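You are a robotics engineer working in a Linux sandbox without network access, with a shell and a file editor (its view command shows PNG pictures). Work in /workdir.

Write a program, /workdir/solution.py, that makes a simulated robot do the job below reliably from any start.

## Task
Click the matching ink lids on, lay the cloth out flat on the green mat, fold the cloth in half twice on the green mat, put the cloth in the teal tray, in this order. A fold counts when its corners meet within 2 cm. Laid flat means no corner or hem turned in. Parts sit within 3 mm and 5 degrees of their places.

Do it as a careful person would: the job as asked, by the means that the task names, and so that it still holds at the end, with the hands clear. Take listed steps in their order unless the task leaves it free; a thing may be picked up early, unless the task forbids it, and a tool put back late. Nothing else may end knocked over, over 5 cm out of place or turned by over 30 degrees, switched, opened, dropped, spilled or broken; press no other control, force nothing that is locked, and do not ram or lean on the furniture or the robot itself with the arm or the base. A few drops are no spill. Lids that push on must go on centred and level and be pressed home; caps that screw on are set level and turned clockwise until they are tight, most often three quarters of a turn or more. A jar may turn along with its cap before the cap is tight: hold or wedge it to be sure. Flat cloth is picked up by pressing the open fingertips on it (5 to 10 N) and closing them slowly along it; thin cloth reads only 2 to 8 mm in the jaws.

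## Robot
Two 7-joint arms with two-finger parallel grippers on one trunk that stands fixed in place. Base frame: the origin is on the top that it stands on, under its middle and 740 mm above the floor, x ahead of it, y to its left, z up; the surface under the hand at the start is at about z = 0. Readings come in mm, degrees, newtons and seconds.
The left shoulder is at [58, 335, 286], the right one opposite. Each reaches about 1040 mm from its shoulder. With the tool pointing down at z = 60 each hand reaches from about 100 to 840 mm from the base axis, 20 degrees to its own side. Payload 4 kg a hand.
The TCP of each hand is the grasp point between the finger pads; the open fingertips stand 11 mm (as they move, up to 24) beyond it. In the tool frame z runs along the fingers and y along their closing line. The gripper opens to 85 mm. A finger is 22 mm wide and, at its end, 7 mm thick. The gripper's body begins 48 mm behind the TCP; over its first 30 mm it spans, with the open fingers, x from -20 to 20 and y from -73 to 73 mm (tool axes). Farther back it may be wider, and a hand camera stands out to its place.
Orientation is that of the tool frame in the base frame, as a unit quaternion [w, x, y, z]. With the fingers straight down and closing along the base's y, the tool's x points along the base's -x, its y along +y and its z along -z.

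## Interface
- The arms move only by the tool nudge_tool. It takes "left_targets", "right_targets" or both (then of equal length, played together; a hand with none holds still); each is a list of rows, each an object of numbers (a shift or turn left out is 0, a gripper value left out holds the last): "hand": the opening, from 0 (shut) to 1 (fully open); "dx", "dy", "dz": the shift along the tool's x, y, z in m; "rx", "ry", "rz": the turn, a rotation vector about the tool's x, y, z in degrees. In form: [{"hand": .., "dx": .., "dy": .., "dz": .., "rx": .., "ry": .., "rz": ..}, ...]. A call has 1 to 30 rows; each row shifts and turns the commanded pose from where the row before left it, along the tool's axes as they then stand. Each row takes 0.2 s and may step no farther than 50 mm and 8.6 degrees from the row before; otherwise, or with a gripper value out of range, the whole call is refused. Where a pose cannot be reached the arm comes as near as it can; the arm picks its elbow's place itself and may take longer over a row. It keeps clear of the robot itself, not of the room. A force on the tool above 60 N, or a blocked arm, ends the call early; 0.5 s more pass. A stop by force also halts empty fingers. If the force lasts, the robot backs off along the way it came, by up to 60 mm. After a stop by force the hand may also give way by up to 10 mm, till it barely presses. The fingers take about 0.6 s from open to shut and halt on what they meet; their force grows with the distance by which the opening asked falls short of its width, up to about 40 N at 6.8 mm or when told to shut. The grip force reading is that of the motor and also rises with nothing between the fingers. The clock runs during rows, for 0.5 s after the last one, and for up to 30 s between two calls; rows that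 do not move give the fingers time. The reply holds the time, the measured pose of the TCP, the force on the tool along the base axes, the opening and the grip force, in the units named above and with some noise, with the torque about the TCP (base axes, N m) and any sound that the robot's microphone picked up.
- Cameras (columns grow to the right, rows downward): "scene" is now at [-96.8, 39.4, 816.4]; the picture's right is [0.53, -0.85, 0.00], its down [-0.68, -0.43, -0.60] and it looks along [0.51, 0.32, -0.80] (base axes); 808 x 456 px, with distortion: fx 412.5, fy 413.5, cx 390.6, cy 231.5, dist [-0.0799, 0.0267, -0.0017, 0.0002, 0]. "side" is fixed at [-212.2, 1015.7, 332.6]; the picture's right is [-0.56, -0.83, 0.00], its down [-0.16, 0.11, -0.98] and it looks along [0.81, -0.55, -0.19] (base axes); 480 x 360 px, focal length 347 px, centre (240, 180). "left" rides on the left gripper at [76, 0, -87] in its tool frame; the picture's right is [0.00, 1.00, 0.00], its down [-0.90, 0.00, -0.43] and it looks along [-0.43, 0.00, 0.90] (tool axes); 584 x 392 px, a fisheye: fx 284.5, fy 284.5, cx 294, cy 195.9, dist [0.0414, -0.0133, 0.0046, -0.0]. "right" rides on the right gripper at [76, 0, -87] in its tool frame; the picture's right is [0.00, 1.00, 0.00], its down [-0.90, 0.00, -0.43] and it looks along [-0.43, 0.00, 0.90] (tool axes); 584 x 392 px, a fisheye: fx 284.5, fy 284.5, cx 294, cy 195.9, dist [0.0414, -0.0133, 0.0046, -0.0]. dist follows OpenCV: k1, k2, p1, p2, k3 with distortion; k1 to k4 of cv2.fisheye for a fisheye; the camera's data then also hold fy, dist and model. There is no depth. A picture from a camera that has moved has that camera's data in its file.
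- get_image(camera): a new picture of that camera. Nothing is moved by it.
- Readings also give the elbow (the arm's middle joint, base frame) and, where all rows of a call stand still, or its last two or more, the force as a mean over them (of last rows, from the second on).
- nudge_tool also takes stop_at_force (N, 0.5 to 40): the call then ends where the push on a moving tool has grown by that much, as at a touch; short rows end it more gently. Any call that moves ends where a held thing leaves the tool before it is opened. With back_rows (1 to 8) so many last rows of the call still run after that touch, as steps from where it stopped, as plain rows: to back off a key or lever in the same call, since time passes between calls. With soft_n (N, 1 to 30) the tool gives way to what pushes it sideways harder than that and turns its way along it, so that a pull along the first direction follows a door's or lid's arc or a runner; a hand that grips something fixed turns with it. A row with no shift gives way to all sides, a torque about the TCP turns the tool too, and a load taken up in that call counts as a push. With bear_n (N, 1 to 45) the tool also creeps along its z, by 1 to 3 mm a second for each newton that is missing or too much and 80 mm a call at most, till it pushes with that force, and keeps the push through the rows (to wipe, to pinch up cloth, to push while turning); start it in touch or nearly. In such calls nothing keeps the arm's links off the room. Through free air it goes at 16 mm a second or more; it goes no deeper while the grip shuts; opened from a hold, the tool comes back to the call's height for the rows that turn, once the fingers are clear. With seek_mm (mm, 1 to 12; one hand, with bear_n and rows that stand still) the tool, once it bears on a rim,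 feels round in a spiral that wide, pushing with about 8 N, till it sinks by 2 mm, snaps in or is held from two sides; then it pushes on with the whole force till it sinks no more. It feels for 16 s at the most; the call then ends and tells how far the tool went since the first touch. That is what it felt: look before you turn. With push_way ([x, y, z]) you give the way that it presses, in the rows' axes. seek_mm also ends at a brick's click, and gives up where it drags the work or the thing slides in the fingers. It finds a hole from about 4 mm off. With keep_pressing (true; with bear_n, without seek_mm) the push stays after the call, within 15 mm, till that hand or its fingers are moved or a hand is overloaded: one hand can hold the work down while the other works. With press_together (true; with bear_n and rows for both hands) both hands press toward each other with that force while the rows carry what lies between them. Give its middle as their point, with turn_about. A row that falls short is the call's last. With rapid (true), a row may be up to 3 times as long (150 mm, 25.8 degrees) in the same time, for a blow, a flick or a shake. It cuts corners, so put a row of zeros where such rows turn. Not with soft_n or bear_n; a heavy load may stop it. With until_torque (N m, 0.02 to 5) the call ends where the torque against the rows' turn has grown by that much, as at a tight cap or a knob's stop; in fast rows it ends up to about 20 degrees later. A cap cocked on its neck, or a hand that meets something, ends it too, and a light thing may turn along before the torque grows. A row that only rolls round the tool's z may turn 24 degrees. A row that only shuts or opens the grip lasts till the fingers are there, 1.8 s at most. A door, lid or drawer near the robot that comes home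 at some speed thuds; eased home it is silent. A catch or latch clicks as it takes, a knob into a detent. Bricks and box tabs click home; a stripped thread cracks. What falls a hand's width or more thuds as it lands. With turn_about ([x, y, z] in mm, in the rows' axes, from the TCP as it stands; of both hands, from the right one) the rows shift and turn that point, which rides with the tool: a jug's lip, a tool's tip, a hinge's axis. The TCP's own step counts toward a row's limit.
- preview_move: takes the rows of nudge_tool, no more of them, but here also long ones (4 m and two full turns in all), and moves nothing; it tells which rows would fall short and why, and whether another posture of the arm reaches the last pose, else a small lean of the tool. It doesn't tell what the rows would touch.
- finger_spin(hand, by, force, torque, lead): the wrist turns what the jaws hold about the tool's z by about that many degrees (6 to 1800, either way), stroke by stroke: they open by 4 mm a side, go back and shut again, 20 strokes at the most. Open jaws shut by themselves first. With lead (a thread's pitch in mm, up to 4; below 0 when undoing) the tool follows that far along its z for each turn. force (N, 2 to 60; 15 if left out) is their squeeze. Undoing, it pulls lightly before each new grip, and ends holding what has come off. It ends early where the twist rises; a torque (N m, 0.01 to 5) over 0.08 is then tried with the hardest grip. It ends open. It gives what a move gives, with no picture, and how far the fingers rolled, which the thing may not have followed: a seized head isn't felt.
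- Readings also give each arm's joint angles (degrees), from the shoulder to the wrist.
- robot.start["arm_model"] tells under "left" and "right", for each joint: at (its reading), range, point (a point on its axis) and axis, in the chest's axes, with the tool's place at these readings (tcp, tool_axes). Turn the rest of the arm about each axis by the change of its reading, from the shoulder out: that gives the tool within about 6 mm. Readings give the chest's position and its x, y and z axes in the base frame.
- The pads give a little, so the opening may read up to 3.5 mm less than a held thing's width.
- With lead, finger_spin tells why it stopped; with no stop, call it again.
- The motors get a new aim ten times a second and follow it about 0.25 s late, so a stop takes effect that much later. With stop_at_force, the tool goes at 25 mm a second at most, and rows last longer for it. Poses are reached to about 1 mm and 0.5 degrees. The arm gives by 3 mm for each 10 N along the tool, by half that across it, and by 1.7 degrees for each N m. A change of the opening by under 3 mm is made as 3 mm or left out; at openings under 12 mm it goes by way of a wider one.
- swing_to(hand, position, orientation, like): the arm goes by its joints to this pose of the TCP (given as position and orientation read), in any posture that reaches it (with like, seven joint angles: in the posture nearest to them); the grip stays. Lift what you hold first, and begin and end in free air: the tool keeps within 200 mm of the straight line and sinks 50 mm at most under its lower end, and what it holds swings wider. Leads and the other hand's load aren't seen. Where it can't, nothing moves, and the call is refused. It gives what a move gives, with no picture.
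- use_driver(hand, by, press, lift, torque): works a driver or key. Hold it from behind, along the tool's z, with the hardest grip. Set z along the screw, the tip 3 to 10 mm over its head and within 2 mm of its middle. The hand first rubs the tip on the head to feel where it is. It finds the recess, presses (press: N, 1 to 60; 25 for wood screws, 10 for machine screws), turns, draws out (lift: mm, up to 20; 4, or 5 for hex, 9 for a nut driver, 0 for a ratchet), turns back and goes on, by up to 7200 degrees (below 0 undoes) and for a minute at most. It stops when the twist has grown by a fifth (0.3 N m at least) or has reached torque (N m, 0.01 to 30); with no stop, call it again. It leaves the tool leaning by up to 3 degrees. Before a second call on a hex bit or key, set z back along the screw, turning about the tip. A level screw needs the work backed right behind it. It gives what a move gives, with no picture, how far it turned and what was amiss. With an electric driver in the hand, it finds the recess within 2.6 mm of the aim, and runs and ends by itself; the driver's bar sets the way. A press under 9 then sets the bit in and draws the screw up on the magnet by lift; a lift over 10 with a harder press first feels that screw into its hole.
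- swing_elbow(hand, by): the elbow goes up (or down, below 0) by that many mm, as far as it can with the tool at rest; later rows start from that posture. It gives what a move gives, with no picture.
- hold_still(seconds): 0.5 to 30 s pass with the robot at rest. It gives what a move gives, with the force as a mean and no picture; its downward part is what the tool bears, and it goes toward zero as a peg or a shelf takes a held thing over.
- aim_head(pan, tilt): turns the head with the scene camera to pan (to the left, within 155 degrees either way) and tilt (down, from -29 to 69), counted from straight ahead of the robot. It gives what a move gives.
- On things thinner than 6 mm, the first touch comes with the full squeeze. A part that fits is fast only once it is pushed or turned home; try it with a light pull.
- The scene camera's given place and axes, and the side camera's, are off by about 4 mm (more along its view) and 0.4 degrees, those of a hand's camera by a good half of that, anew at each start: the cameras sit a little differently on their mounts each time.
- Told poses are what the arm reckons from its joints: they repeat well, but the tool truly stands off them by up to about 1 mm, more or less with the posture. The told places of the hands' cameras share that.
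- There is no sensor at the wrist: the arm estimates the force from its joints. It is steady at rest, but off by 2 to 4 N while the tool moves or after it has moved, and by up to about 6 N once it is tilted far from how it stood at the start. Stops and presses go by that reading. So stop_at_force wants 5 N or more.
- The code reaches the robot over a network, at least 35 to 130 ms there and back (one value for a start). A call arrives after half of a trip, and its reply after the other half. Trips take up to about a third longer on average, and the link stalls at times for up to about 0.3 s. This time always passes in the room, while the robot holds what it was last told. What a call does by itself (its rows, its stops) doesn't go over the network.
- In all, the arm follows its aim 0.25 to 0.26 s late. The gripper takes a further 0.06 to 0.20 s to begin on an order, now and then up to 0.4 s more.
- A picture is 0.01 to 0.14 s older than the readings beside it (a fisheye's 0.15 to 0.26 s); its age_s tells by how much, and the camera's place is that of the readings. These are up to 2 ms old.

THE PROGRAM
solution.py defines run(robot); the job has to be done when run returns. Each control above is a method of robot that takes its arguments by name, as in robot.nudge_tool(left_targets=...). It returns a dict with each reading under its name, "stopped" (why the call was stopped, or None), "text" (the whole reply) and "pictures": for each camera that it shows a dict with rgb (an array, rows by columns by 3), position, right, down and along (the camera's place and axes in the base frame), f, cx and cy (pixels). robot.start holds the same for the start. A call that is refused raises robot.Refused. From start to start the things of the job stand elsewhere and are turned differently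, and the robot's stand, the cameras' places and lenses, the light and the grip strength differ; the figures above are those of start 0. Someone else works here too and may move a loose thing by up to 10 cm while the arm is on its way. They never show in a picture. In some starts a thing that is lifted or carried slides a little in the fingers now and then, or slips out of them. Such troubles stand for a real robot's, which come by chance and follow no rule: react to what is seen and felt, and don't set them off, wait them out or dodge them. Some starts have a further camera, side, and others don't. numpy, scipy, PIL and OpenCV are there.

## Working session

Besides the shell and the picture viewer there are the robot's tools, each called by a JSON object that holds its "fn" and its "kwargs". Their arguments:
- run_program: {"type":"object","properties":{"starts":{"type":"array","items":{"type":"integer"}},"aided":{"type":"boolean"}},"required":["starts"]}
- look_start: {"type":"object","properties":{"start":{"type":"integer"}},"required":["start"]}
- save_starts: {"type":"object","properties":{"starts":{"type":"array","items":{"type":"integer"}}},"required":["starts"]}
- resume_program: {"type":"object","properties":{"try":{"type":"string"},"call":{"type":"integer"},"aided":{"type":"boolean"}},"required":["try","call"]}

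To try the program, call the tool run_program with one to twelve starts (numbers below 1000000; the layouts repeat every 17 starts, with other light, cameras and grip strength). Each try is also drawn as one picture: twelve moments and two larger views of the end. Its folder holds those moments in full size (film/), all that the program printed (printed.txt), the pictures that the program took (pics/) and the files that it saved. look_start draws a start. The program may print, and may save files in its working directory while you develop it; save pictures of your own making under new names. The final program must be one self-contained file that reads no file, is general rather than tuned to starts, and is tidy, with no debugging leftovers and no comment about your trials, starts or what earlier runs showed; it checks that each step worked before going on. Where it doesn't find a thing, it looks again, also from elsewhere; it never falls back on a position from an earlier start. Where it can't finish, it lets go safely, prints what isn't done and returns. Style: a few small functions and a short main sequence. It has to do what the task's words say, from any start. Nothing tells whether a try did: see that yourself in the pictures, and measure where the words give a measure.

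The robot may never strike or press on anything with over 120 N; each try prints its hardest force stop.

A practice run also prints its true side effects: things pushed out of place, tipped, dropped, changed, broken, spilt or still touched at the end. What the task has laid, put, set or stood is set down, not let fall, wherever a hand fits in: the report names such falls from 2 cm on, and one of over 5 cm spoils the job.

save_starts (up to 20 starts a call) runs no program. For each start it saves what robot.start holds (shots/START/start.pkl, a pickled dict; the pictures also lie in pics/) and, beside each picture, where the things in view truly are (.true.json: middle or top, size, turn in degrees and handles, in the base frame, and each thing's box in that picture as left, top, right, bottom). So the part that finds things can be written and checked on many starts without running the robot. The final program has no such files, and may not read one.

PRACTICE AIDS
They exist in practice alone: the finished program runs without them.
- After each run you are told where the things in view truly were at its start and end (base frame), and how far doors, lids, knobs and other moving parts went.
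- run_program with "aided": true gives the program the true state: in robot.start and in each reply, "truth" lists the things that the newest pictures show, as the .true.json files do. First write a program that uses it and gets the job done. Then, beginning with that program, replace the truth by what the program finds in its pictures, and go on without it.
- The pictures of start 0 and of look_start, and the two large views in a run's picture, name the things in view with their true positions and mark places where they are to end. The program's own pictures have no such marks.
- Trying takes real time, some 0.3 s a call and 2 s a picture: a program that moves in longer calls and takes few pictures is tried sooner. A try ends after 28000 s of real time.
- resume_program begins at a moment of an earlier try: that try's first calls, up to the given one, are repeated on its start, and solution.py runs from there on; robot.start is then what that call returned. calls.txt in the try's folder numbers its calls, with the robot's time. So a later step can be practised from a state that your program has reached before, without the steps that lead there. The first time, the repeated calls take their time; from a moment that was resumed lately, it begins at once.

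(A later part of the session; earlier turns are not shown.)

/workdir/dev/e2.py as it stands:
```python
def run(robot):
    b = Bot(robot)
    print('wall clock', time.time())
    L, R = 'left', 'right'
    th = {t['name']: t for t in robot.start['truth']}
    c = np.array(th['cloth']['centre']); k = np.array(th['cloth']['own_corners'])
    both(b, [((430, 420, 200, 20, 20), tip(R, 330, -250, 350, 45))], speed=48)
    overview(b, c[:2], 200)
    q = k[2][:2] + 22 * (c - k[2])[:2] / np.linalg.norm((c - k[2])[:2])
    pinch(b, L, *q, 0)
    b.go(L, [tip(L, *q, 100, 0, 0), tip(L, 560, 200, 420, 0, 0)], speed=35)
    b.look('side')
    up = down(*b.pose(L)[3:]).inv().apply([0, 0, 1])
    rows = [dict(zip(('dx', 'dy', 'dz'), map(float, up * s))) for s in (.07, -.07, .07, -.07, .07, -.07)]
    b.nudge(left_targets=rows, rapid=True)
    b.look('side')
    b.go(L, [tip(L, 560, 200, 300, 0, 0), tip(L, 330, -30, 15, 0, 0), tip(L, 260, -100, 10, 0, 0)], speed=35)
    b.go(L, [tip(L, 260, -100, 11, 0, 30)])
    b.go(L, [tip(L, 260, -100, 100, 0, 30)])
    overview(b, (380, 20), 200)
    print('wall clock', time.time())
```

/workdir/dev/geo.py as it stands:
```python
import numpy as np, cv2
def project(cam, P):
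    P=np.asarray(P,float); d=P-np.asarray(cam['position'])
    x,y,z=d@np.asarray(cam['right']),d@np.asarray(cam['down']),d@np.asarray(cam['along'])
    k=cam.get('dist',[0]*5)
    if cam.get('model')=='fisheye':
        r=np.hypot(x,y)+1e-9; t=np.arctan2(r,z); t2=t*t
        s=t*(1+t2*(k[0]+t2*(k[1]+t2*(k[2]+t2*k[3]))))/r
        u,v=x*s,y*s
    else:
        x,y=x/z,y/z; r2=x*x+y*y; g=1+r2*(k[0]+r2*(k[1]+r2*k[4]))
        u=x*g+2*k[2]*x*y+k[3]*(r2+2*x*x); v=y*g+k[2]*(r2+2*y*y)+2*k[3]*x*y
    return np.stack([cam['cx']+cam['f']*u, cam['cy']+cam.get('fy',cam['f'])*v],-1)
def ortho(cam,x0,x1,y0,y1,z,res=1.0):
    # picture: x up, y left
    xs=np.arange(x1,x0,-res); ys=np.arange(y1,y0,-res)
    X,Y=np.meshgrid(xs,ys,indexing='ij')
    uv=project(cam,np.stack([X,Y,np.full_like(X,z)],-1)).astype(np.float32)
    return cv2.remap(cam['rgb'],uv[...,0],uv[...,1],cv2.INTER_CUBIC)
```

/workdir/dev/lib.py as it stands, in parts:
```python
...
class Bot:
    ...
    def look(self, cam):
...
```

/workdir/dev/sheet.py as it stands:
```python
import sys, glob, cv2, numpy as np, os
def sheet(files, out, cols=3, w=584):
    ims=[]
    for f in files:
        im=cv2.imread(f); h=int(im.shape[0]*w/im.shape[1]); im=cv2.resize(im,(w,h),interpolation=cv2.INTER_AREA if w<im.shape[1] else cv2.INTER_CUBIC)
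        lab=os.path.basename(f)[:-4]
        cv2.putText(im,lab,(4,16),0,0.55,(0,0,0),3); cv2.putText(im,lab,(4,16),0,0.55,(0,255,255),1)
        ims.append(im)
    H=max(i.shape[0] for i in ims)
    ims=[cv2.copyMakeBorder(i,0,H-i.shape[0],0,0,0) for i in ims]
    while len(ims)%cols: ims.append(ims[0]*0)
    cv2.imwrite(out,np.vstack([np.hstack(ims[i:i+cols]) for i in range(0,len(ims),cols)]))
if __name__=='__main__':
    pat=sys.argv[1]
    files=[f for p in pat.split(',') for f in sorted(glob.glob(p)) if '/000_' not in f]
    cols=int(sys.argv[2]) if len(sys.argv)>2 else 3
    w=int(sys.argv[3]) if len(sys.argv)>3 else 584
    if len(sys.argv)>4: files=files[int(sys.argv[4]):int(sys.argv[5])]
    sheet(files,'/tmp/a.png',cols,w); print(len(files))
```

```bash
cd /workdir; sed -i 's/tip(R, 330, -250, 350, 45)/tip(R, 300, -230, 300, 45)/; s/tip(L, 330, -30, 15, 0, 0), tip(L, 260, -100, 10, 0, 0)/tip(L, 350, 10, 15, 0, 0), tip(L, 290, -50, 10, 0, 0)/; s/260, -100/290, -50/g; s/(380, 20)/(410, 70)/' dev/e2.py
cat >> dev/e2.py <<'EOF'
    robot.aim_head(pan=-10, tilt=15)
    b.look('scene')
EOF
cat dev/lib.py dev/e2.py > solution.py
```

```text
(no output)
```

{"fn": "run_program", "kwargs": {"starts": [1,2,3,4,11,12], "aided": true}}

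```text
start 1: the program ran to its end; ended at 33 s after 17 calls; force stops 0; side effects: none; picture: runs/006_start1/film.png
truly, at the start (base frame, mm): ink pad block middle [363.0, 317.0, 13.0], turned 52.0 degrees; red ink pad lid middle [507.0, 352.0, 8.0], turned 130.0 degrees; green ink pad lid middle [449.0, 441.0, 9.0], turned -60.0 degrees; blue ink pad lid middle [233.0, 311.0, 8.0], turned -33.0 degrees; cloth middle [550.0, 144.0, 18.0], its own corners [[617.0, 91.0, 1.0], [548.0, 20.0, 1.0], [426.0, 128.0, 15.0], [573.0, 268.0, 2.0]], 36% lying open; green mat top [677.0, 500.0, 2.0], turned -135.0 degrees; cloth tray top [901.0, 737.0, 4.0], turned -135.0 degrees
truly, at the end (base frame, mm): ink pad block middle [363.0, 317.0, 13.0], turned 52.0 degrees; red ink pad lid middle [507.0, 352.0, 8.0], turned 130.0 degrees; green ink pad lid middle [449.0, 441.0, 9.0], turned -60.0 degrees; blue ink pad lid middle [233.0, 311.0, 8.0], turned -33.0 degrees; cloth middle [549.0, 143.0, 17.0], its own corners [[617.0, 91.0, 1.0], [548.0, 20.0, 1.0], [425.0, 124.0, 1.0], [573.0, 268.0, 2.0]], 36% lying open; green mat top [677.0, 500.0, 2.0], turned -135.0 degrees; cloth tray top [901.0, 737.0, 4.0], turned -135.0 degrees
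20.0, 0.2] F=[0.9, -3.4, -2.0] w=85.1 gf=0.1 j=[-10, 6, 2, 127, 7, 28, -14] r n=21 p=[299.4, -230.1, 323.6, 44.7, 0.1, -0.0] F=[1.9, -0.4, 2.5] w=85.1 gf=0.2 j=[40, -7, 15, 110, 2, 77, 20] stop=None []
[2] t=6.9 real=2.1 l n=6 p=[522.0, 154.2, 201.0, -21.3, 25.1, -0.2] F=[0.8, -2.6, -1.1] w=85.1 gf=0.1 j=[7, 18, -17, 113, 13, 24, -12] stop=None []
[3] picture left real=2.1 [[617.0, 91.0, 1.0], [548.0, 20.0, 1.0], [426.0, 128.0, 15.0], [573.0, 268.0, 2.0]] 0.36 57.0
[4] t=8.7 real=1.8 l n=5 p=[447.2, 130.5, 83.9, 0.1, 0.2, -0.1] F=[-0.2, -1.3, -1.3] w=36.3 gf=0.1 j=[21, 34, -9, 106, 8, 40, -35] stop=None []
[5] t=9.9 real=2.2 l n=3 p=[448.3, 130.9, 24.1, 0.1, -0.2, 0.2] F=[-1.5, -1.4, 5.4] w=36.8 gf=0.6 j=[22, 42, -7, 108, 10, 32, -36] stop=None []
[6] t=17.9 real=18.3 l n=9 p=[449.0, 130.8, 25.5, 0.2, 0.1, 0.3] F=[-0.6, -1.5, 6.9] w=6.4 gf=2.8 j=[22, 41, -7, 108, 10, 32, -36] stop=None []
[7] t=19.0 real=2.8 l n=13 p=[447.5, 131.9, 89.1, -0.2, -0.2, -0.2] F=[-0.2, -3.4, -1.4] w=0.0 gf=20.8 j=[20, 34, -10, 106, 8, 41, -34] stop=stopped in row 3 (left hand): the held thing left the tool; the commanded pose is now the measured one ['stopped in row 3 (left hand): the held thing left the tool; the commanded pose is now the measured one']
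[8] picture side real=1.0 [[617.0, 91.0, 1.0], [548.0, 20.0, 1.0], [425.0, 124.0, 1.0], [573.0, 268.0, 2.0]] 0.36 57.0
[9] t=21.0 real=2.3 l n=6 p=[447.9, 131.5, 90.2, -0.2, -0.2, -0.2] F=[-0.6, -2.4, 0.4] w=0.0 gf=20.7 j=[21, 34, -9, 106, 7, 41, -33] stop=None []
[10] picture side real=0.7 [[617.0, 91.0, 1.0], [548.0, 20.0, 1.0], [425.0, 124.0, 1.0], [573.0, 268.0, 2.0]] 0.36 57.0
[11] t=26.4 real=6.0 l n=23 p=[289.6, -49.7, 31.5, -0.1, -0.0, 0.1] F=[-0.5, -3.2, -1.5] w=0.0 gf=20.4 j=[54, 41, -7, 106, 8, 33, -66] stop=None []
[12] t=27.8 real=1.8 l n=1 p=[290.1, -49.8, 35.6, 0.0, -0.0, 0.1] F=[-0.4, -2.9, -1.3] w=29.9 gf=0.0 j=[54, 40, -7, 106, 8, 34, -66] stop=None []
[13] t=29.0 real=1.1 l n=3 p=[290.6, -49.8, 124.2, 0.0, 0.1, -0.1] F=[-0.1, -4.3, -1.1] w=29.9 gf=0.1 j=[53, 31, -8, 102, 6, 47, -64] stop=None []
[14] t=31.0 real=1.6 l n=6 p=[385.9, 89.1, 199.2, -36.7, 25.2, -0.3] F=[-2.9, -2.9, -1.0] w=85.1 gf=0.1 j=[11, 9, -28, 127, 12, 20, -11] stop=None []
[15] picture left real=1.3 [[617.0, 91.0, 1.0], [548.0, 20.0, 1.0], [425.0, 124.0, 1.0], [573.0, 268.0, 2.0]] 0.36 57.0
wall clock 1798364757.4815154
[16] picture scene real=2.4 [[617.0, 91.0, 1.0], [548.0, 20.0, 1.0], [425.0, 124.0, 1.0], [573.0, 268.0, 2.0]] 0.36 57.0

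start 2: the program ran to its end; ended at 29 s after 17 calls; force stops 0; side effects: none; picture: runs/006_start2/film.png
truly, at the start (base frame, mm): ink pad block middle [448.0, 412.0, 14.0], turned -151.0 degrees; red ink pad lid middle [294.0, 367.0, 8.0], turned -138.0 degrees; green ink pad lid middle [371.0, 479.0, 8.0], turned 5.0 degrees; blue ink pad lid middle [190.0, 344.0, 8.0], turned -15.0 degrees; cloth middle [503.0, 239.0, 19.0], its own corners [[552.0, 176.0, 1.0], [464.0, 150.0, 3.0], [380.0, 269.0, 22.0], [561.0, 263.0, 3.0]], 23% lying open; green mat top [641.0, 535.0, 2.0], turned -135.0 degrees; cloth tray top [830.0, 792.0, 4.0], turned -133.0 degrees
truly, at the end (base frame, mm): ink pad block middle [448.0, 412.0, 14.0], turned -151.0 degrees; red ink pad lid middle [294.0, 367.0, 8.0], turned -138.0 degrees; green ink pad lid middle [371.0, 479.0, 8.0], turned 5.0 degrees; blue ink pad lid middle [190.0, 344.0, 8.0], turned -15.0 degrees; cloth middle [414.0, 42.0, 12.0], its own corners [[507.0, 152.0, 1.0], [498.0, -12.0, 1.0], [272.0, -60.0, 21.0], [367.0, 96.0, 43.0]], 39% lying open; green mat top [641.0, 535.0, 2.0], turned -135.0 degrees; cloth tray top [830.0, 792.0, 4.0], turned -133.0 degrees
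wall clock 1798364706.7433417
[1] t=4.8 real=4.5 l n=21 p=[430.3, 420.0, 200.2, 19.8, 20.1, 0.4] F=[-1.9, -0.7, -1.2] w=85.3 gf=0.1 j=[-8, 6, 4, 127, 6, 28, -14] r n=21 p=[300.7, -230.3, 324.1, 45.0, 0.3, 0.0] F=[0.5, 1.5, 1.4] w=85.3 gf=0.0 j=[48, -8, 23, 110, 3, 77, 19] stop=None []
[2] t=6.6 real=1.7 l n=5 p=[473.6, 245.1, 200.8, -12.2, 25.1, -0.1] F=[-0.9, -0.4, -0.3] w=85.3 gf=0.0 j=[-2, 10, -14, 125, 6, 21, -5] stop=None []
[3] picture left real=2.1 [[552.0, 176.0, 1.0], [464.0, 150.0, 3.0], [380.0, 269.0, 22.0], [561.0, 263.0, 3.0]] 0.23 52.0
[4] t=8.2 real=1.8 l n=4 p=[400.6, 264.2, 83.9, -0.0, -0.1, -0.2] F=[-0.4, -1.5, -0.1] w=36.4 gf=0.0 j=[4, 27, -8, 123, 7, 31, -18] stop=None []
[5] t=9.4 real=2.3 l n=3 p=[402.1, 263.3, 24.7, 0.1, 0.3, 0.1] F=[-1.2, -1.3, 5.5] w=36.7 gf=0.7 j=[7, 35, -5, 125, 9, 20, -20] stop=None []
[6] t=13.0 real=9.1 l n=9 p=[402.7, 263.5, 25.8, -0.1, 0.1, 0.2] F=[-1.4, 0.0, 6.0] w=2.4 gf=44.6 j=[7, 35, -5, 125, 9, 20, -20] stop=None []
[7] t=16.4 real=13.5 l n=14 p=[559.2, 201.6, 442.3, 0.1, -0.1, -0.1] F=[-0.3, -2.4, -1.4] w=2.4 gf=45.0 j=[11, 32, -9, 38, 5, 110, -17] stop=None []
[8] picture side real=1.3 [[566.0, 184.0, 103.0], [599.0, 164.0, 181.0], [538.0, 217.0, 432.0], [626.0, 213.0, 251.0]] 0.13 441.0
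[9] t=18.0 real=4.1 l n=6 p=[558.2, 201.7, 471.7, 0.1, 0.1, -0.2] F=[-0.8, -1.9, -1.5] w=2.4 gf=44.9 j=[14, 34, -1, 28, 0, 118, -15] stop=None []
[10] picture side real=1.0 [[555.0, 194.0, 133.0], [597.0, 175.0, 210.0], [537.0, 217.0, 462.0], [622.0, 215.0, 280.0]] 0.12 471.0
[11] t=22.7 real=15.9 l n=20 p=[291.8, -49.8, 32.1, 0.2, 0.2, 0.2] F=[-0.7, -1.3, -1.3] w=2.4 gf=44.8 j=[58, 41, -1, 106, 2, 33, -60] stop=None []
[12] t=24.0 real=3.3 l n=1 p=[289.9, -50.3, 36.0, -0.3, -0.2, -0.1] F=[-1.1, -1.5, -0.8] w=30.3 gf=0.1 j=[57, 40, -2, 106, 2, 34, -60] stop=None []
[13] t=25.2 real=3.6 l n=3 p=[290.2, -48.9, 123.9, 0.1, 0.2, -0.2] F=[-0.4, -0.6, -1.3] w=30.3 gf=0.0 j=[57, 30, -2, 103, 1, 46, -60] stop=None []
[14] t=27.3 real=2.3 l n=6 p=[385.7, 87.7, 199.6, -37.0, 25.0, 0.2] F=[-0.5, -3.2, -0.3] w=85.3 gf=0.1 j=[20, 8, -18, 127, 9, 20, -8] stop=None []
[15] picture left real=1.7 [[507.0, 152.0, 1.0], [498.0, -12.0, 1.0], [272.0, -60.0, 21.0], [367.0, 96.0, 43.0]] 0.39 43.0
wall clock 1798364774.8711927
[16] picture scene real=1.9 [[507.0, 152.0, 1.0], [498.0, -12.0, 1.0], [272.0, -60.0, 21.0], [367.0, 96.0, 43.0]] 0.39 43.0

start 3: the program ran to its end; ended at 28 s after 17 calls; force stops 0; side effects: none; picture: runs/006_start3/film.png
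truly, at the start (base frame, mm): ink pad block middle [356.0, 371.0, 13.0], turned -134.0 degrees; red ink pad lid middle [211.0, 338.0, 8.0], turned -61.0 degrees; green ink pad lid middle [330.0, 474.0, 8.0], turned -105.0 degrees; blue ink pad lid middle [279.0, 420.0, 8.0], turned 149.0 degrees; cloth middle [541.0, 203.0, 19.0], its own corners [[579.0, 148.0, 1.0], [493.0, 109.0, 1.0], [429.0, 236.0, 1.0], [623.0, 327.0, 4.0]], 33% lying open; green mat top [641.0, 535.0, 2.0], turned -135.0 degrees; cloth tray top [822.0, 819.0, 4.0], turned -135.0 degrees
truly, at the end (base frame, mm): ink pad block middle [356.0, 371.0, 13.0], turned -134.0 degrees; red ink pad lid middle [211.0, 338.0, 8.0], turned -61.0 degrees; green ink pad lid middle [330.0, 474.0, 8.0], turned -105.0 degrees; blue ink pad lid middle [279.0, 420.0, 8.0], turned 149.0 degrees; cloth middle [441.0, 67.0, 7.0], its own corners [[578.0, 207.0, 9.0], [439.0, 71.0, 1.0], [275.0, -62.0, 4.0], [481.0, 110.0, 1.0]], 48% lying open; green mat top [641.0, 535.0, 2.0], turned -135.0 degrees; cloth tray top [822.0, 819.0, 4.0], turned -135.0 degrees; letter u block middle [283.0, 64.0, -233.0], turned -133.0 degrees
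wall clock 1798364708.4675865
[1] t=5.1 real=4.4 l n=21 p=[430.1, 420.3, 200.4, 20.1, 20.2, -0.1] F=[1.0, -0.5, -0.8] w=85.2 gf=0.1 j=[-26, 7, -16, 126, 11, 28, -18] r n=21 p=[300.0, -230.0, 324.6, 44.9, 0.4, 0.1] F=[3.1, 1.5, 2.0] w=85.2 gf=0.0 j=[38, -7, 14, 110, 2, 77, 20] stop=None []
[2] t=6.8 real=2.3 l n=5 p=[511.9, 210.4, 198.9, -15.2, 24.6, -0.3] F=[-0.2, -0.5, 0.3] w=85.2 gf=0.1 j=[-9, 17, -29, 117, 21, 24, -19] stop=None []
[3] picture left real=1.4 [[579.0, 148.0, 1.0], [493.0, 109.0, 1.0], [429.0, 236.0, 1.0], [623.0, 327.0, 4.0]] 0.33 66.0
[4] t=8.3 real=1.6 l n=4 p=[450.2, 229.2, 84.4, 0.2, 0.1, 0.3] F=[-0.8, -0.4, 1.0] w=36.4 gf=0.1 j=[-1, 33, -22, 112, 20, 38, -33] stop=None []
[5] t=9.5 real=1.9 l n=3 p=[450.8, 230.0, 24.3, -0.3, 0.1, -0.2] F=[0.4, -1.6, 6.3] w=36.7 gf=0.6 j=[2, 40, -17, 114, 23, 28, -36] stop=None []
[6] t=12.8 real=9.1 l n=9 p=[451.1, 229.9, 25.7, -0.5, 0.3, -0.1] F=[0.5, 0.0, 6.6] w=2.4 gf=28.6 j=[2, 40, -17, 115, 23, 28, -36] stop=None []
[7] t=16.0 real=12.7 l n=13 p=[561.6, 201.5, 442.6, -0.1, 0.0, -0.1] F=[0.1, -0.1, 0.5] w=2.4 gf=28.2 j=[6, 34, -24, 37, 14, 111, -21] stop=None []
[8] picture side real=1.0 [[597.0, 257.0, 56.0], [545.0, 179.0, 166.0], [547.0, 202.0, 431.0], [633.0, 198.0, 187.0]] 0.12 432.0
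[9] t=17.4 real=3.6 l n=6 p=[560.6, 201.5, 478.2, 0.5, 1.5, -0.5] F=[0.1, -1.5, 0.7] w=2.4 gf=29.0 j=[10, 34, -17, 27, 11, 118, -18] stop=None []
[10] picture side real=0.8 [[609.0, 236.0, 90.0], [541.0, 186.0, 204.0], [547.0, 201.0, 466.0], [628.0, 175.0, 223.0]] 0.11 468.0
[11] t=22.0 real=15.5 l n=20 p=[289.4, -49.8, 34.3, -0.3, -0.1, -0.1] F=[1.2, -0.5, 0.5] w=2.4 gf=29.1 j=[50, 41, -12, 106, 14, 34, -71] stop=None []
[12] t=23.2 real=3.4 l n=1 p=[289.4, -49.2, 35.0, 0.2, -0.1, -0.2] F=[1.6, -0.7, 0.8] w=29.9 gf=0.2 j=[50, 41, -12, 106, 14, 34, -71] stop=None []
[13] t=24.4 real=1.5 l n=3 p=[290.2, -50.3, 124.9, 0.1, 0.3, 0.3] F=[-1.0, -0.5, -0.4] w=29.9 gf=0.1 j=[49, 32, -15, 102, 11, 48, -69] stop=None []
[14] t=26.3 real=2.3 l n=6 p=[386.3, 88.0, 198.6, -37.1, 25.3, -0.2] F=[-0.2, -1.3, 0.4] w=85.2 gf=0.0 j=[5, 10, -35, 127, 18, 20, -16] stop=None []
[15] picture left real=1.4 [[578.0, 207.0, 9.0], [439.0, 71.0, 1.0], [275.0, -62.0, 4.0], [481.0, 110.0, 1.0]] 0.48 28.0
wall clock 1798364771.3747952
[16] picture scene real=2.7 [[578.0, 207.0, 9.0], [439.0, 71.0, 1.0], [275.0, -62.0, 4.0], [481.0, 110.0, 1.0]] 0.48 28.0

start 4: the program ran to its end; ended at 29 s after 17 calls; force stops 0; side effects: none; picture: runs/006_start4/film.png
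truly, at the start (base frame, mm): ink pad block middle [404.0, 295.0, 13.0], turned -137.0 degrees; red ink pad lid middle [287.0, 338.0, 8.0], turned 115.0 degrees; green ink pad lid middle [426.0, 419.0, 8.0], turned -146.0 degrees; blue ink pad lid middle [328.0, 399.0, 8.0], turned 117.0 degrees; cloth middle [553.0, 163.0, 17.0], its own corners [[583.0, 116.0, 3.0], [492.0, 55.0, 20.0], [439.0, 244.0, 17.0], [622.0, 190.0, 38.0]], 26% lying open; green mat top [677.0, 500.0, 2.0], turned -135.0 degrees; cloth tray top [878.0, 755.0, 4.0], turned -138.0 degrees
truly, at the end (base frame, mm): ink pad block middle [404.0, 295.0, 13.0], turned -137.0 degrees; red ink pad lid middle [287.0, 338.0, 8.0], turned 115.0 degrees; green ink pad lid middle [426.0, 419.0, 8.0], turned -146.0 degrees; blue ink pad lid middle [328.0, 399.0, 8.0], turned 117.0 degrees; cloth middle [431.0, 56.0, 4.0], its own corners [[502.0, 243.0, 1.0], [466.0, 36.0, 1.0], [265.0, -43.0, 1.0], [504.0, 83.0, 10.0]], 50% lying open; green mat top [677.0, 500.0, 2.0], turned -135.0 degrees; cloth tray top [878.0, 755.0, 4.0], turned -138.0 degrees
wall clock 1798364706.7456024
[1] t=4.9 real=4.2 l n=21 p=[430.0, 420.4, 200.1, 20.0, 20.4, 0.0] F=[-2.2, 1.8, 0.6] w=85.2 gf=0.1 j=[14, 6, 28, 128, -1, 27, -6] r n=21 p=[300.2, -229.8, 323.7, 45.2, 0.1, 0.1] F=[-0.4, 1.1, -1.9] w=85.2 gf=0.0 j=[49, -8, 24, 110, 3, 77, 18] stop=None []
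[2] t=6.8 real=1.7 l n=6 p=[524.6, 172.2, 199.3, -19.0, 24.8, -0.3] F=[-0.3, 0.3, 1.9] w=85.2 gf=0.0 j=[24, 17, 7, 114, -7, 24, 7] stop=None []
[3] picture left real=2.0 [[583.0, 116.0, 3.0], [492.0, 55.0, 20.0], [439.0, 244.0, 17.0], [622.0, 190.0, 38.0]] 0.26 57.0
[4] t=8.4 real=1.4 l n=4 p=[457.0, 230.8, 85.3, 0.1, 0.1, -0.3] F=[-1.4, -1.1, 2.1] w=36.5 gf=0.1 j=[22, 31, 11, 112, -10, 38, -4] stop=None []
[5] t=9.6 real=1.8 l n=3 p=[457.7, 232.4, 24.4, -0.0, -0.0, 0.3] F=[-3.4, 1.1, 8.6] w=36.7 gf=0.3 j=[20, 39, 9, 114, -12, 28, -3] stop=None []
[6] t=13.4 real=10.7 l n=9 p=[457.7, 231.6, 25.8, -0.1, 0.3, 0.1] F=[0.0, 0.7, 6.7] w=3.1 gf=33.6 j=[20, 39, 9, 114, -12, 28, -2] stop=None []
[7] t=16.7 real=10.6 l n=13 p=[562.1, 199.6, 439.9, 0.0, -0.3, 0.3] F=[-1.1, 0.7, 0.2] w=2.9 gf=33.6 j=[20, 32, 14, 38, -7, 111, -11] stop=None []
[8] picture side real=0.9 [[545.0, 195.0, 63.0], [585.0, 154.0, 168.0], [541.0, 200.0, 415.0], [631.0, 213.0, 190.0]] 0.11 427.0
[9] t=18.3 real=3.6 l n=6 p=[561.6, 200.1, 466.4, -0.1, -0.2, 0.3] F=[-1.7, -0.6, 0.4] w=2.9 gf=33.5 j=[15, 35, 2, 28, -1, 118, -14] stop=None []
[10] picture side real=0.9 [[544.0, 210.0, 89.0], [567.0, 146.0, 195.0], [540.0, 201.0, 442.0], [627.0, 206.0, 215.0]] 0.12 454.0
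[11] t=23.0 real=14.9 l n=20 p=[291.4, -52.3, 33.8, 0.0, -0.0, -0.1] F=[-0.2, -0.3, 1.9] w=2.9 gf=33.6 j=[59, 40, 0, 106, -1, 33, -58] stop=None []
[12] t=24.3 real=3.5 l n=1 p=[290.9, -50.5, 35.0, -0.1, 0.0, -0.2] F=[-0.5, 0.6, 0.7] w=29.5 gf=0.2 j=[59, 40, 0, 106, -1, 33, -58] stop=None []
[13] t=25.5 real=1.9 l n=3 p=[289.3, -49.5, 124.4, -0.1, 0.1, -0.2] F=[-0.9, 0.0, -0.5] w=29.5 gf=0.2 j=[59, 30, 1, 103, -1, 47, -58] stop=None []
[14] t=27.7 real=2.1 l n=6 p=[384.6, 88.2, 200.4, -36.7, 24.7, 0.3] F=[-1.9, 0.1, 0.9] w=85.2 gf=0.1 j=[24, 8, -14, 127, 7, 21, -7] stop=None []
[15] picture left real=1.4 [[502.0, 243.0, 1.0], [466.0, 36.0, 1.0], [265.0, -43.0, 1.0], [504.0, 83.0, 10.0]] 0.5 27.0
wall clock 1798364768.5129316
[16] picture scene real=2.5 [[502.0, 243.0, 1.0], [466.0, 36.0, 1.0], [265.0, -43.0, 1.0], [504.0, 83.0, 10.0]] 0.5 27.0

start 11: the program ran to its end; ended at 29 s after 17 calls; force stops 0; side effects: none; picture: runs/006_start11/film.png
truly, at the start (base frame, mm): ink pad block middle [373.0, 261.0, 13.0], turned -135.0 degrees; red ink pad lid middle [254.0, 317.0, 8.0], turned 170.0 degrees; green ink pad lid middle [352.0, 401.0, 8.0], turned -54.0 degrees; blue ink pad lid middle [328.0, 337.0, 8.0], turned -130.0 degrees; cloth middle [542.0, 132.0, 21.0], its own corners [[608.0, 92.0, 3.0], [525.0, 32.0, 1.0], [418.0, 123.0, 15.0], [590.0, 238.0, 2.0]], 28% lying open; green mat top [641.0, 464.0, 2.0], turned -135.0 degrees; cloth tray top [840.0, 727.0, 4.0], turned -136.0 degrees
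truly, at the end (base frame, mm): ink pad block middle [373.0, 261.0, 13.0], turned -135.0 degrees; red ink pad lid middle [254.0, 317.0, 8.0], turned 170.0 degrees; green ink pad lid middle [352.0, 401.0, 8.0], turned -54.0 degrees; blue ink pad lid middle [328.0, 337.0, 8.0], turned -130.0 degrees; cloth middle [420.0, 64.0, 8.0], its own corners [[609.0, 93.0, 1.0], [420.0, 154.0, 9.0], [266.0, -62.0, 1.0], [375.0, 127.0, 3.0]], 43% lying open; green mat top [641.0, 464.0, 2.0], turned -135.0 degrees; cloth tray top [840.0, 727.0, 4.0], turned -136.0 degrees
wall clock 1798364707.8090398
[1] t=4.8 real=3.5 l n=21 p=[430.3, 419.7, 200.0, 19.8, 20.0, 0.2] F=[0.7, 0.0, 1.1] w=85.1 gf=0.0 j=[-20, 6, -10, 126, 9, 28, -17] r n=21 p=[300.0, -230.1, 325.1, 44.8, 0.3, 0.1] F=[1.3, 1.1, -0.7] w=85.1 gf=0.0 j=[38, -7, 14, 110, 2, 77, 20] stop=None []
[2] t=7.0 real=1.8 l n=7 p=[515.3, 143.6, 201.2, -22.5, 25.3, -0.3] F=[-0.8, 2.8, -0.5] w=85.1 gf=0.1 j=[2, 19, -25, 113, 20, 25, -18] stop=None []
[3] picture left real=2.1 [[608.0, 92.0, 3.0], [525.0, 32.0, 1.0], [418.0, 123.0, 15.0], [590.0, 238.0, 2.0]] 0.28 62.0
[4] t=8.8 real=1.4 l n=5 p=[439.1, 124.6, 84.1, 0.0, -0.2, 0.3] F=[1.5, 0.6, -1.0] w=36.4 gf=0.0 j=[17, 35, -17, 106, 15, 41, -42] stop=None []
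[5] t=10.0 real=1.9 l n=3 p=[440.7, 124.0, 24.2, -0.2, 0.0, -0.2] F=[1.0, -0.8, 4.5] w=36.7 gf=0.0 j=[18, 42, -14, 109, 18, 32, -45] stop=None []
[6] t=13.1 real=8.1 l n=9 p=[440.6, 124.2, 25.3, 0.0, 0.3, -0.1] F=[3.4, 0.0, 5.6] w=2.0 gf=20.7 j=[18, 42, -14, 109, 18, 31, -45] stop=None []
[7] t=16.5 real=11.2 l n=14 p=[560.6, 202.1, 441.1, -0.1, -0.2, -0.3] F=[0.9, 0.0, -1.8] w=2.0 gf=20.6 j=[8, 33, -17, 38, 9, 110, -19] stop=None []
[8] picture side real=1.0 [[619.0, 155.0, 46.0], [613.0, 234.0, 173.0], [537.0, 202.0, 433.0], [549.0, 197.0, 158.0]] 0.13 434.0
[9] t=18.0 real=3.8 l n=6 p=[561.4, 201.9, 467.7, -0.0, -0.1, -0.3] F=[1.1, -0.3, -1.6] w=2.0 gf=20.6 j=[11, 35, -12, 28, 7, 118, -17] stop=None []
[10] picture side real=1.0 [[616.0, 161.0, 71.0], [607.0, 242.0, 200.0], [538.0, 202.0, 459.0], [544.0, 198.0, 186.0]] 0.13 460.0
[11] t=22.8 real=15.8 l n=20 p=[290.5, -48.1, 31.7, -0.0, 0.1, 0.2] F=[1.1, 0.4, 0.7] w=2.0 gf=20.7 j=[52, 41, -9, 106, 11, 33, -68] stop=None []
[12] t=24.1 real=3.4 l n=1 p=[289.8, -50.0, 35.2, 0.0, -0.0, 0.1] F=[0.6, 0.7, -1.3] w=30.1 gf=0.1 j=[53, 41, -9, 106, 11, 34, -68] stop=None []
[13] t=25.3 real=2.2 l n=3 p=[290.0, -49.3, 125.0, -0.1, 0.1, 0.0] F=[0.4, 0.6, -1.2] w=30.1 gf=0.0 j=[51, 31, -11, 102, 8, 48, -66] stop=None []
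[14] t=27.4 real=2.5 l n=6 p=[385.9, 88.3, 198.5, -36.9, 25.0, -0.4] F=[2.0, -1.5, -1.9] w=85.1 gf=0.1 j=[8, 9, -31, 127, 14, 20, -12] stop=None []
[15] picture left real=1.5 [[609.0, 93.0, 1.0], [420.0, 154.0, 9.0], [266.0, -62.0, 1.0], [375.0, 127.0, 3.0]] 0.43 37.0
wall clock 1798364768.8571162
[16] picture scene real=2.1 [[609.0, 93.0, 1.0], [420.0, 154.0, 9.0], [266.0, -62.0, 1.0], [375.0, 127.0, 3.0]] 0.43 37.0

start 12: the program ran to its end; ended at 34 s after 17 calls; force stops 0; side effects: none; picture: runs/006_start12/film.png
truly, at the start (base frame, mm): ink pad block middle [397.0, 331.0, 13.0], turned -140.0 degrees; red ink pad lid middle [277.0, 320.0, 8.0], turned -37.0 degrees; green ink pad lid middle [404.0, 449.0, 8.0], turned 46.0 degrees; blue ink pad lid middle [323.0, 391.0, 8.0], turned -116.0 degrees; cloth middle [539.0, 164.0, 16.0], its own corners [[584.0, 116.0, 1.0], [505.0, 39.0, 1.0], [447.0, 204.0, 1.0], [661.0, 251.0, 7.0]], 35% lying open; green mat top [677.0, 500.0, 2.0], turned -135.0 degrees; cloth tray top [879.0, 748.0, 4.0], turned -132.0 degrees
truly, at the end (base frame, mm): ink pad block middle [397.0, 331.0, 13.0], turned -140.0 degrees; red ink pad lid middle [277.0, 320.0, 8.0], turned -37.0 degrees; green ink pad lid middle [404.0, 449.0, 8.0], turned 46.0 degrees; blue ink pad lid middle [323.0, 391.0, 8.0], turned -116.0 degrees; cloth middle [538.0, 163.0, 16.0], its own corners [[584.0, 116.0, 1.0], [505.0, 39.0, 1.0], [451.0, 190.0, 1.0], [660.0, 251.0, 7.0]], 35% lying open; green mat top [677.0, 500.0, 2.0], turned -135.0 degrees; cloth tray top [879.0, 748.0, 4.0], turned -132.0 degrees
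wall clock 1798364706.7061684
[1] t=4.8 real=3.8 l n=21 p=[430.6, 419.5, 200.0, 19.9, 20.1, 0.3] F=[1.1, 0.5, 1.1] w=85.3 gf=0.2 j=[-5, 6, 6, 127, 5, 28, -13] r n=21 p=[300.1, -230.1, 324.0, 45.0, 0.1, -0.0] F=[-1.4, 1.4, -0.1] w=85.3 gf=0.0 j=[40, -7, 15, 110, 2, 77, 20] stop=None []
[2] t=7.3 real=1.9 l n=6 p=[509.9, 174.1, 201.1, -19.4, 25.4, -0.4] F=[0.2, 0.5, 0.0] w=85.3 gf=0.0 j=[7, 16, -14, 117, 10, 23, -8] stop=None []
[3] picture left real=1.9 [[584.0, 116.0, 1.0], [505.0, 39.0, 1.0], [447.0, 204.0, 1.0], [661.0, 251.0, 7.0]] 0.35 54.0
[4] t=8.8 real=1.2 l n=4 p=[467.5, 195.9, 85.6, 0.2, 0.0, 0.2] F=[-0.1, 0.5, 0.6] w=36.3 gf=0.1 j=[13, 34, -7, 107, 6, 40, -24] stop=None []
[5] t=10.0 real=1.9 l n=3 p=[467.2, 195.5, 24.5, -0.2, -0.1, -0.2] F=[-1.4, 0.1, 7.7] w=36.3 gf=0.6 j=[14, 41, -6, 110, 7, 30, -24] stop=None []
[6] t=17.4 real=20.7 l n=9 p=[467.6, 196.3, 25.3, -0.0, -0.1, -0.1] F=[-0.5, 0.6, 8.1] w=0.0 gf=7.0 j=[14, 41, -6, 110, 7, 30, -24] stop=None []
[7] t=21.3 real=6.2 l n=13 p=[560.4, 198.3, 440.4, -0.2, -0.1, -0.2] F=[-0.9, 0.7, 0.2] w=0.0 gf=7.0 j=[12, 32, -6, 38, 3, 110, -16] stop=None []
[8] picture side real=0.8 [[584.0, 116.0, 1.0], [505.0, 39.0, 1.0], [451.0, 190.0, 1.0], [660.0, 251.0, 7.0]] 0.35 54.0
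[9] t=22.6 real=1.5 l n=6 p=[559.3, 198.9, 470.1, -0.2, 0.5, 0.0] F=[0.1, -0.3, -0.2] w=0.0 gf=7.0 j=[14, 34, -1, 28, 0, 117, -14] stop=None []
[10] picture side real=1.1 [[584.0, 116.0, 1.0], [505.0, 39.0, 1.0], [451.0, 190.0, 1.0], [660.0, 251.0, 7.0]] 0.35 54.0
[11] t=27.4 real=4.9 l n=20 p=[288.0, -50.7, 35.4, 0.1, -0.2, -0.1] F=[0.8, 0.3, -0.6] w=0.0 gf=7.3 j=[58, 40, -2, 106, 1, 33, -60] stop=None []
[12] t=28.6 real=1.1 l n=1 p=[289.7, -50.1, 34.4, 0.1, -0.2, -0.1] F=[-0.5, 0.2, 0.6] w=30.0 gf=0.1 j=[57, 40, -2, 106, 1, 33, -60] stop=None []
[13] t=30.0 real=1.7 l n=3 p=[289.6, -50.6, 124.7, -0.3, 0.2, 0.1] F=[0.7, 0.6, -0.6] w=30.0 gf=0.1 j=[58, 31, -1, 102, 1, 47, -60] stop=None []
[14] t=32.0 real=1.8 l n=6 p=[386.4, 88.5, 200.2, -37.0, 25.1, 0.2] F=[-1.4, -1.6, -2.3] w=85.3 gf=0.0 j=[20, 8, -18, 127, 9, 20, -8] stop=None []
[15] picture left real=1.3 [[584.0, 116.0, 1.0], [505.0, 39.0, 1.0], [451.0, 190.0, 1.0], [660.0, 251.0, 7.0]] 0.35 54.0
wall clock 1798364758.5315123
[16] picture scene real=1.8 [[584.0, 116.0, 1.0], [505.0, 39.0, 1.0], [451.0, 190.0, 1.0], [660.0, 251.0, 7.0]] 0.35 54.0
```

```bash
cd /workdir; ls runs; grep 'wall clock' runs/*/printed.txt; ls runs/$(ls runs | tail -1)
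```

```text
002_start0
003_start0
004_start0
005_start0
006_start1
006_start11
006_start12
006_start2
006_start3
006_start4
runs/006_start1/printed.txt:wall clock 1798364708.2491724
runs/006_start1/printed.txt:wall clock 1798364757.4815154
runs/006_start11/printed.txt:wall clock 1798364707.8090398
runs/006_start11/printed.txt:wall clock 1798364768.8571162
runs/006_start12/printed.txt:wall clock 1798364706.7061684
runs/006_start12/printed.txt:wall clock 1798364758.5315123
runs/006_start2/printed.txt:wall clock 1798364706.7433417
runs/006_start2/printed.txt:wall clock 1798364774.8711927
runs/006_start3/printed.txt:wall clock 1798364708.4675865
runs/006_start3/printed.txt:wall clock 1798364771.3747952
runs/006_start4/printed.txt:wall clock 1798364706.7456024
runs/006_start4/printed.txt:wall clock 1798364768.5129316
calls.txt
film
film.png
look003_left.pkl
look008_side.pkl
look010_side.pkl
look015_left.pkl
look016_scene.pkl
pics
printed.txt
solution.py
```

```bash
cd /workdir; python3 dev/top.py 'runs/006_*/look003_left.pkl,runs/006_start[234]/look015_left.pkl,runs/006_start11/look015_left.pkl' 4 1.0; cp /tmp/a.png /tmp/b.png;  python3 dev/sheet.py "runs/006_start[34]/pics/*scene.png" 2 808
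```

```text
2
```

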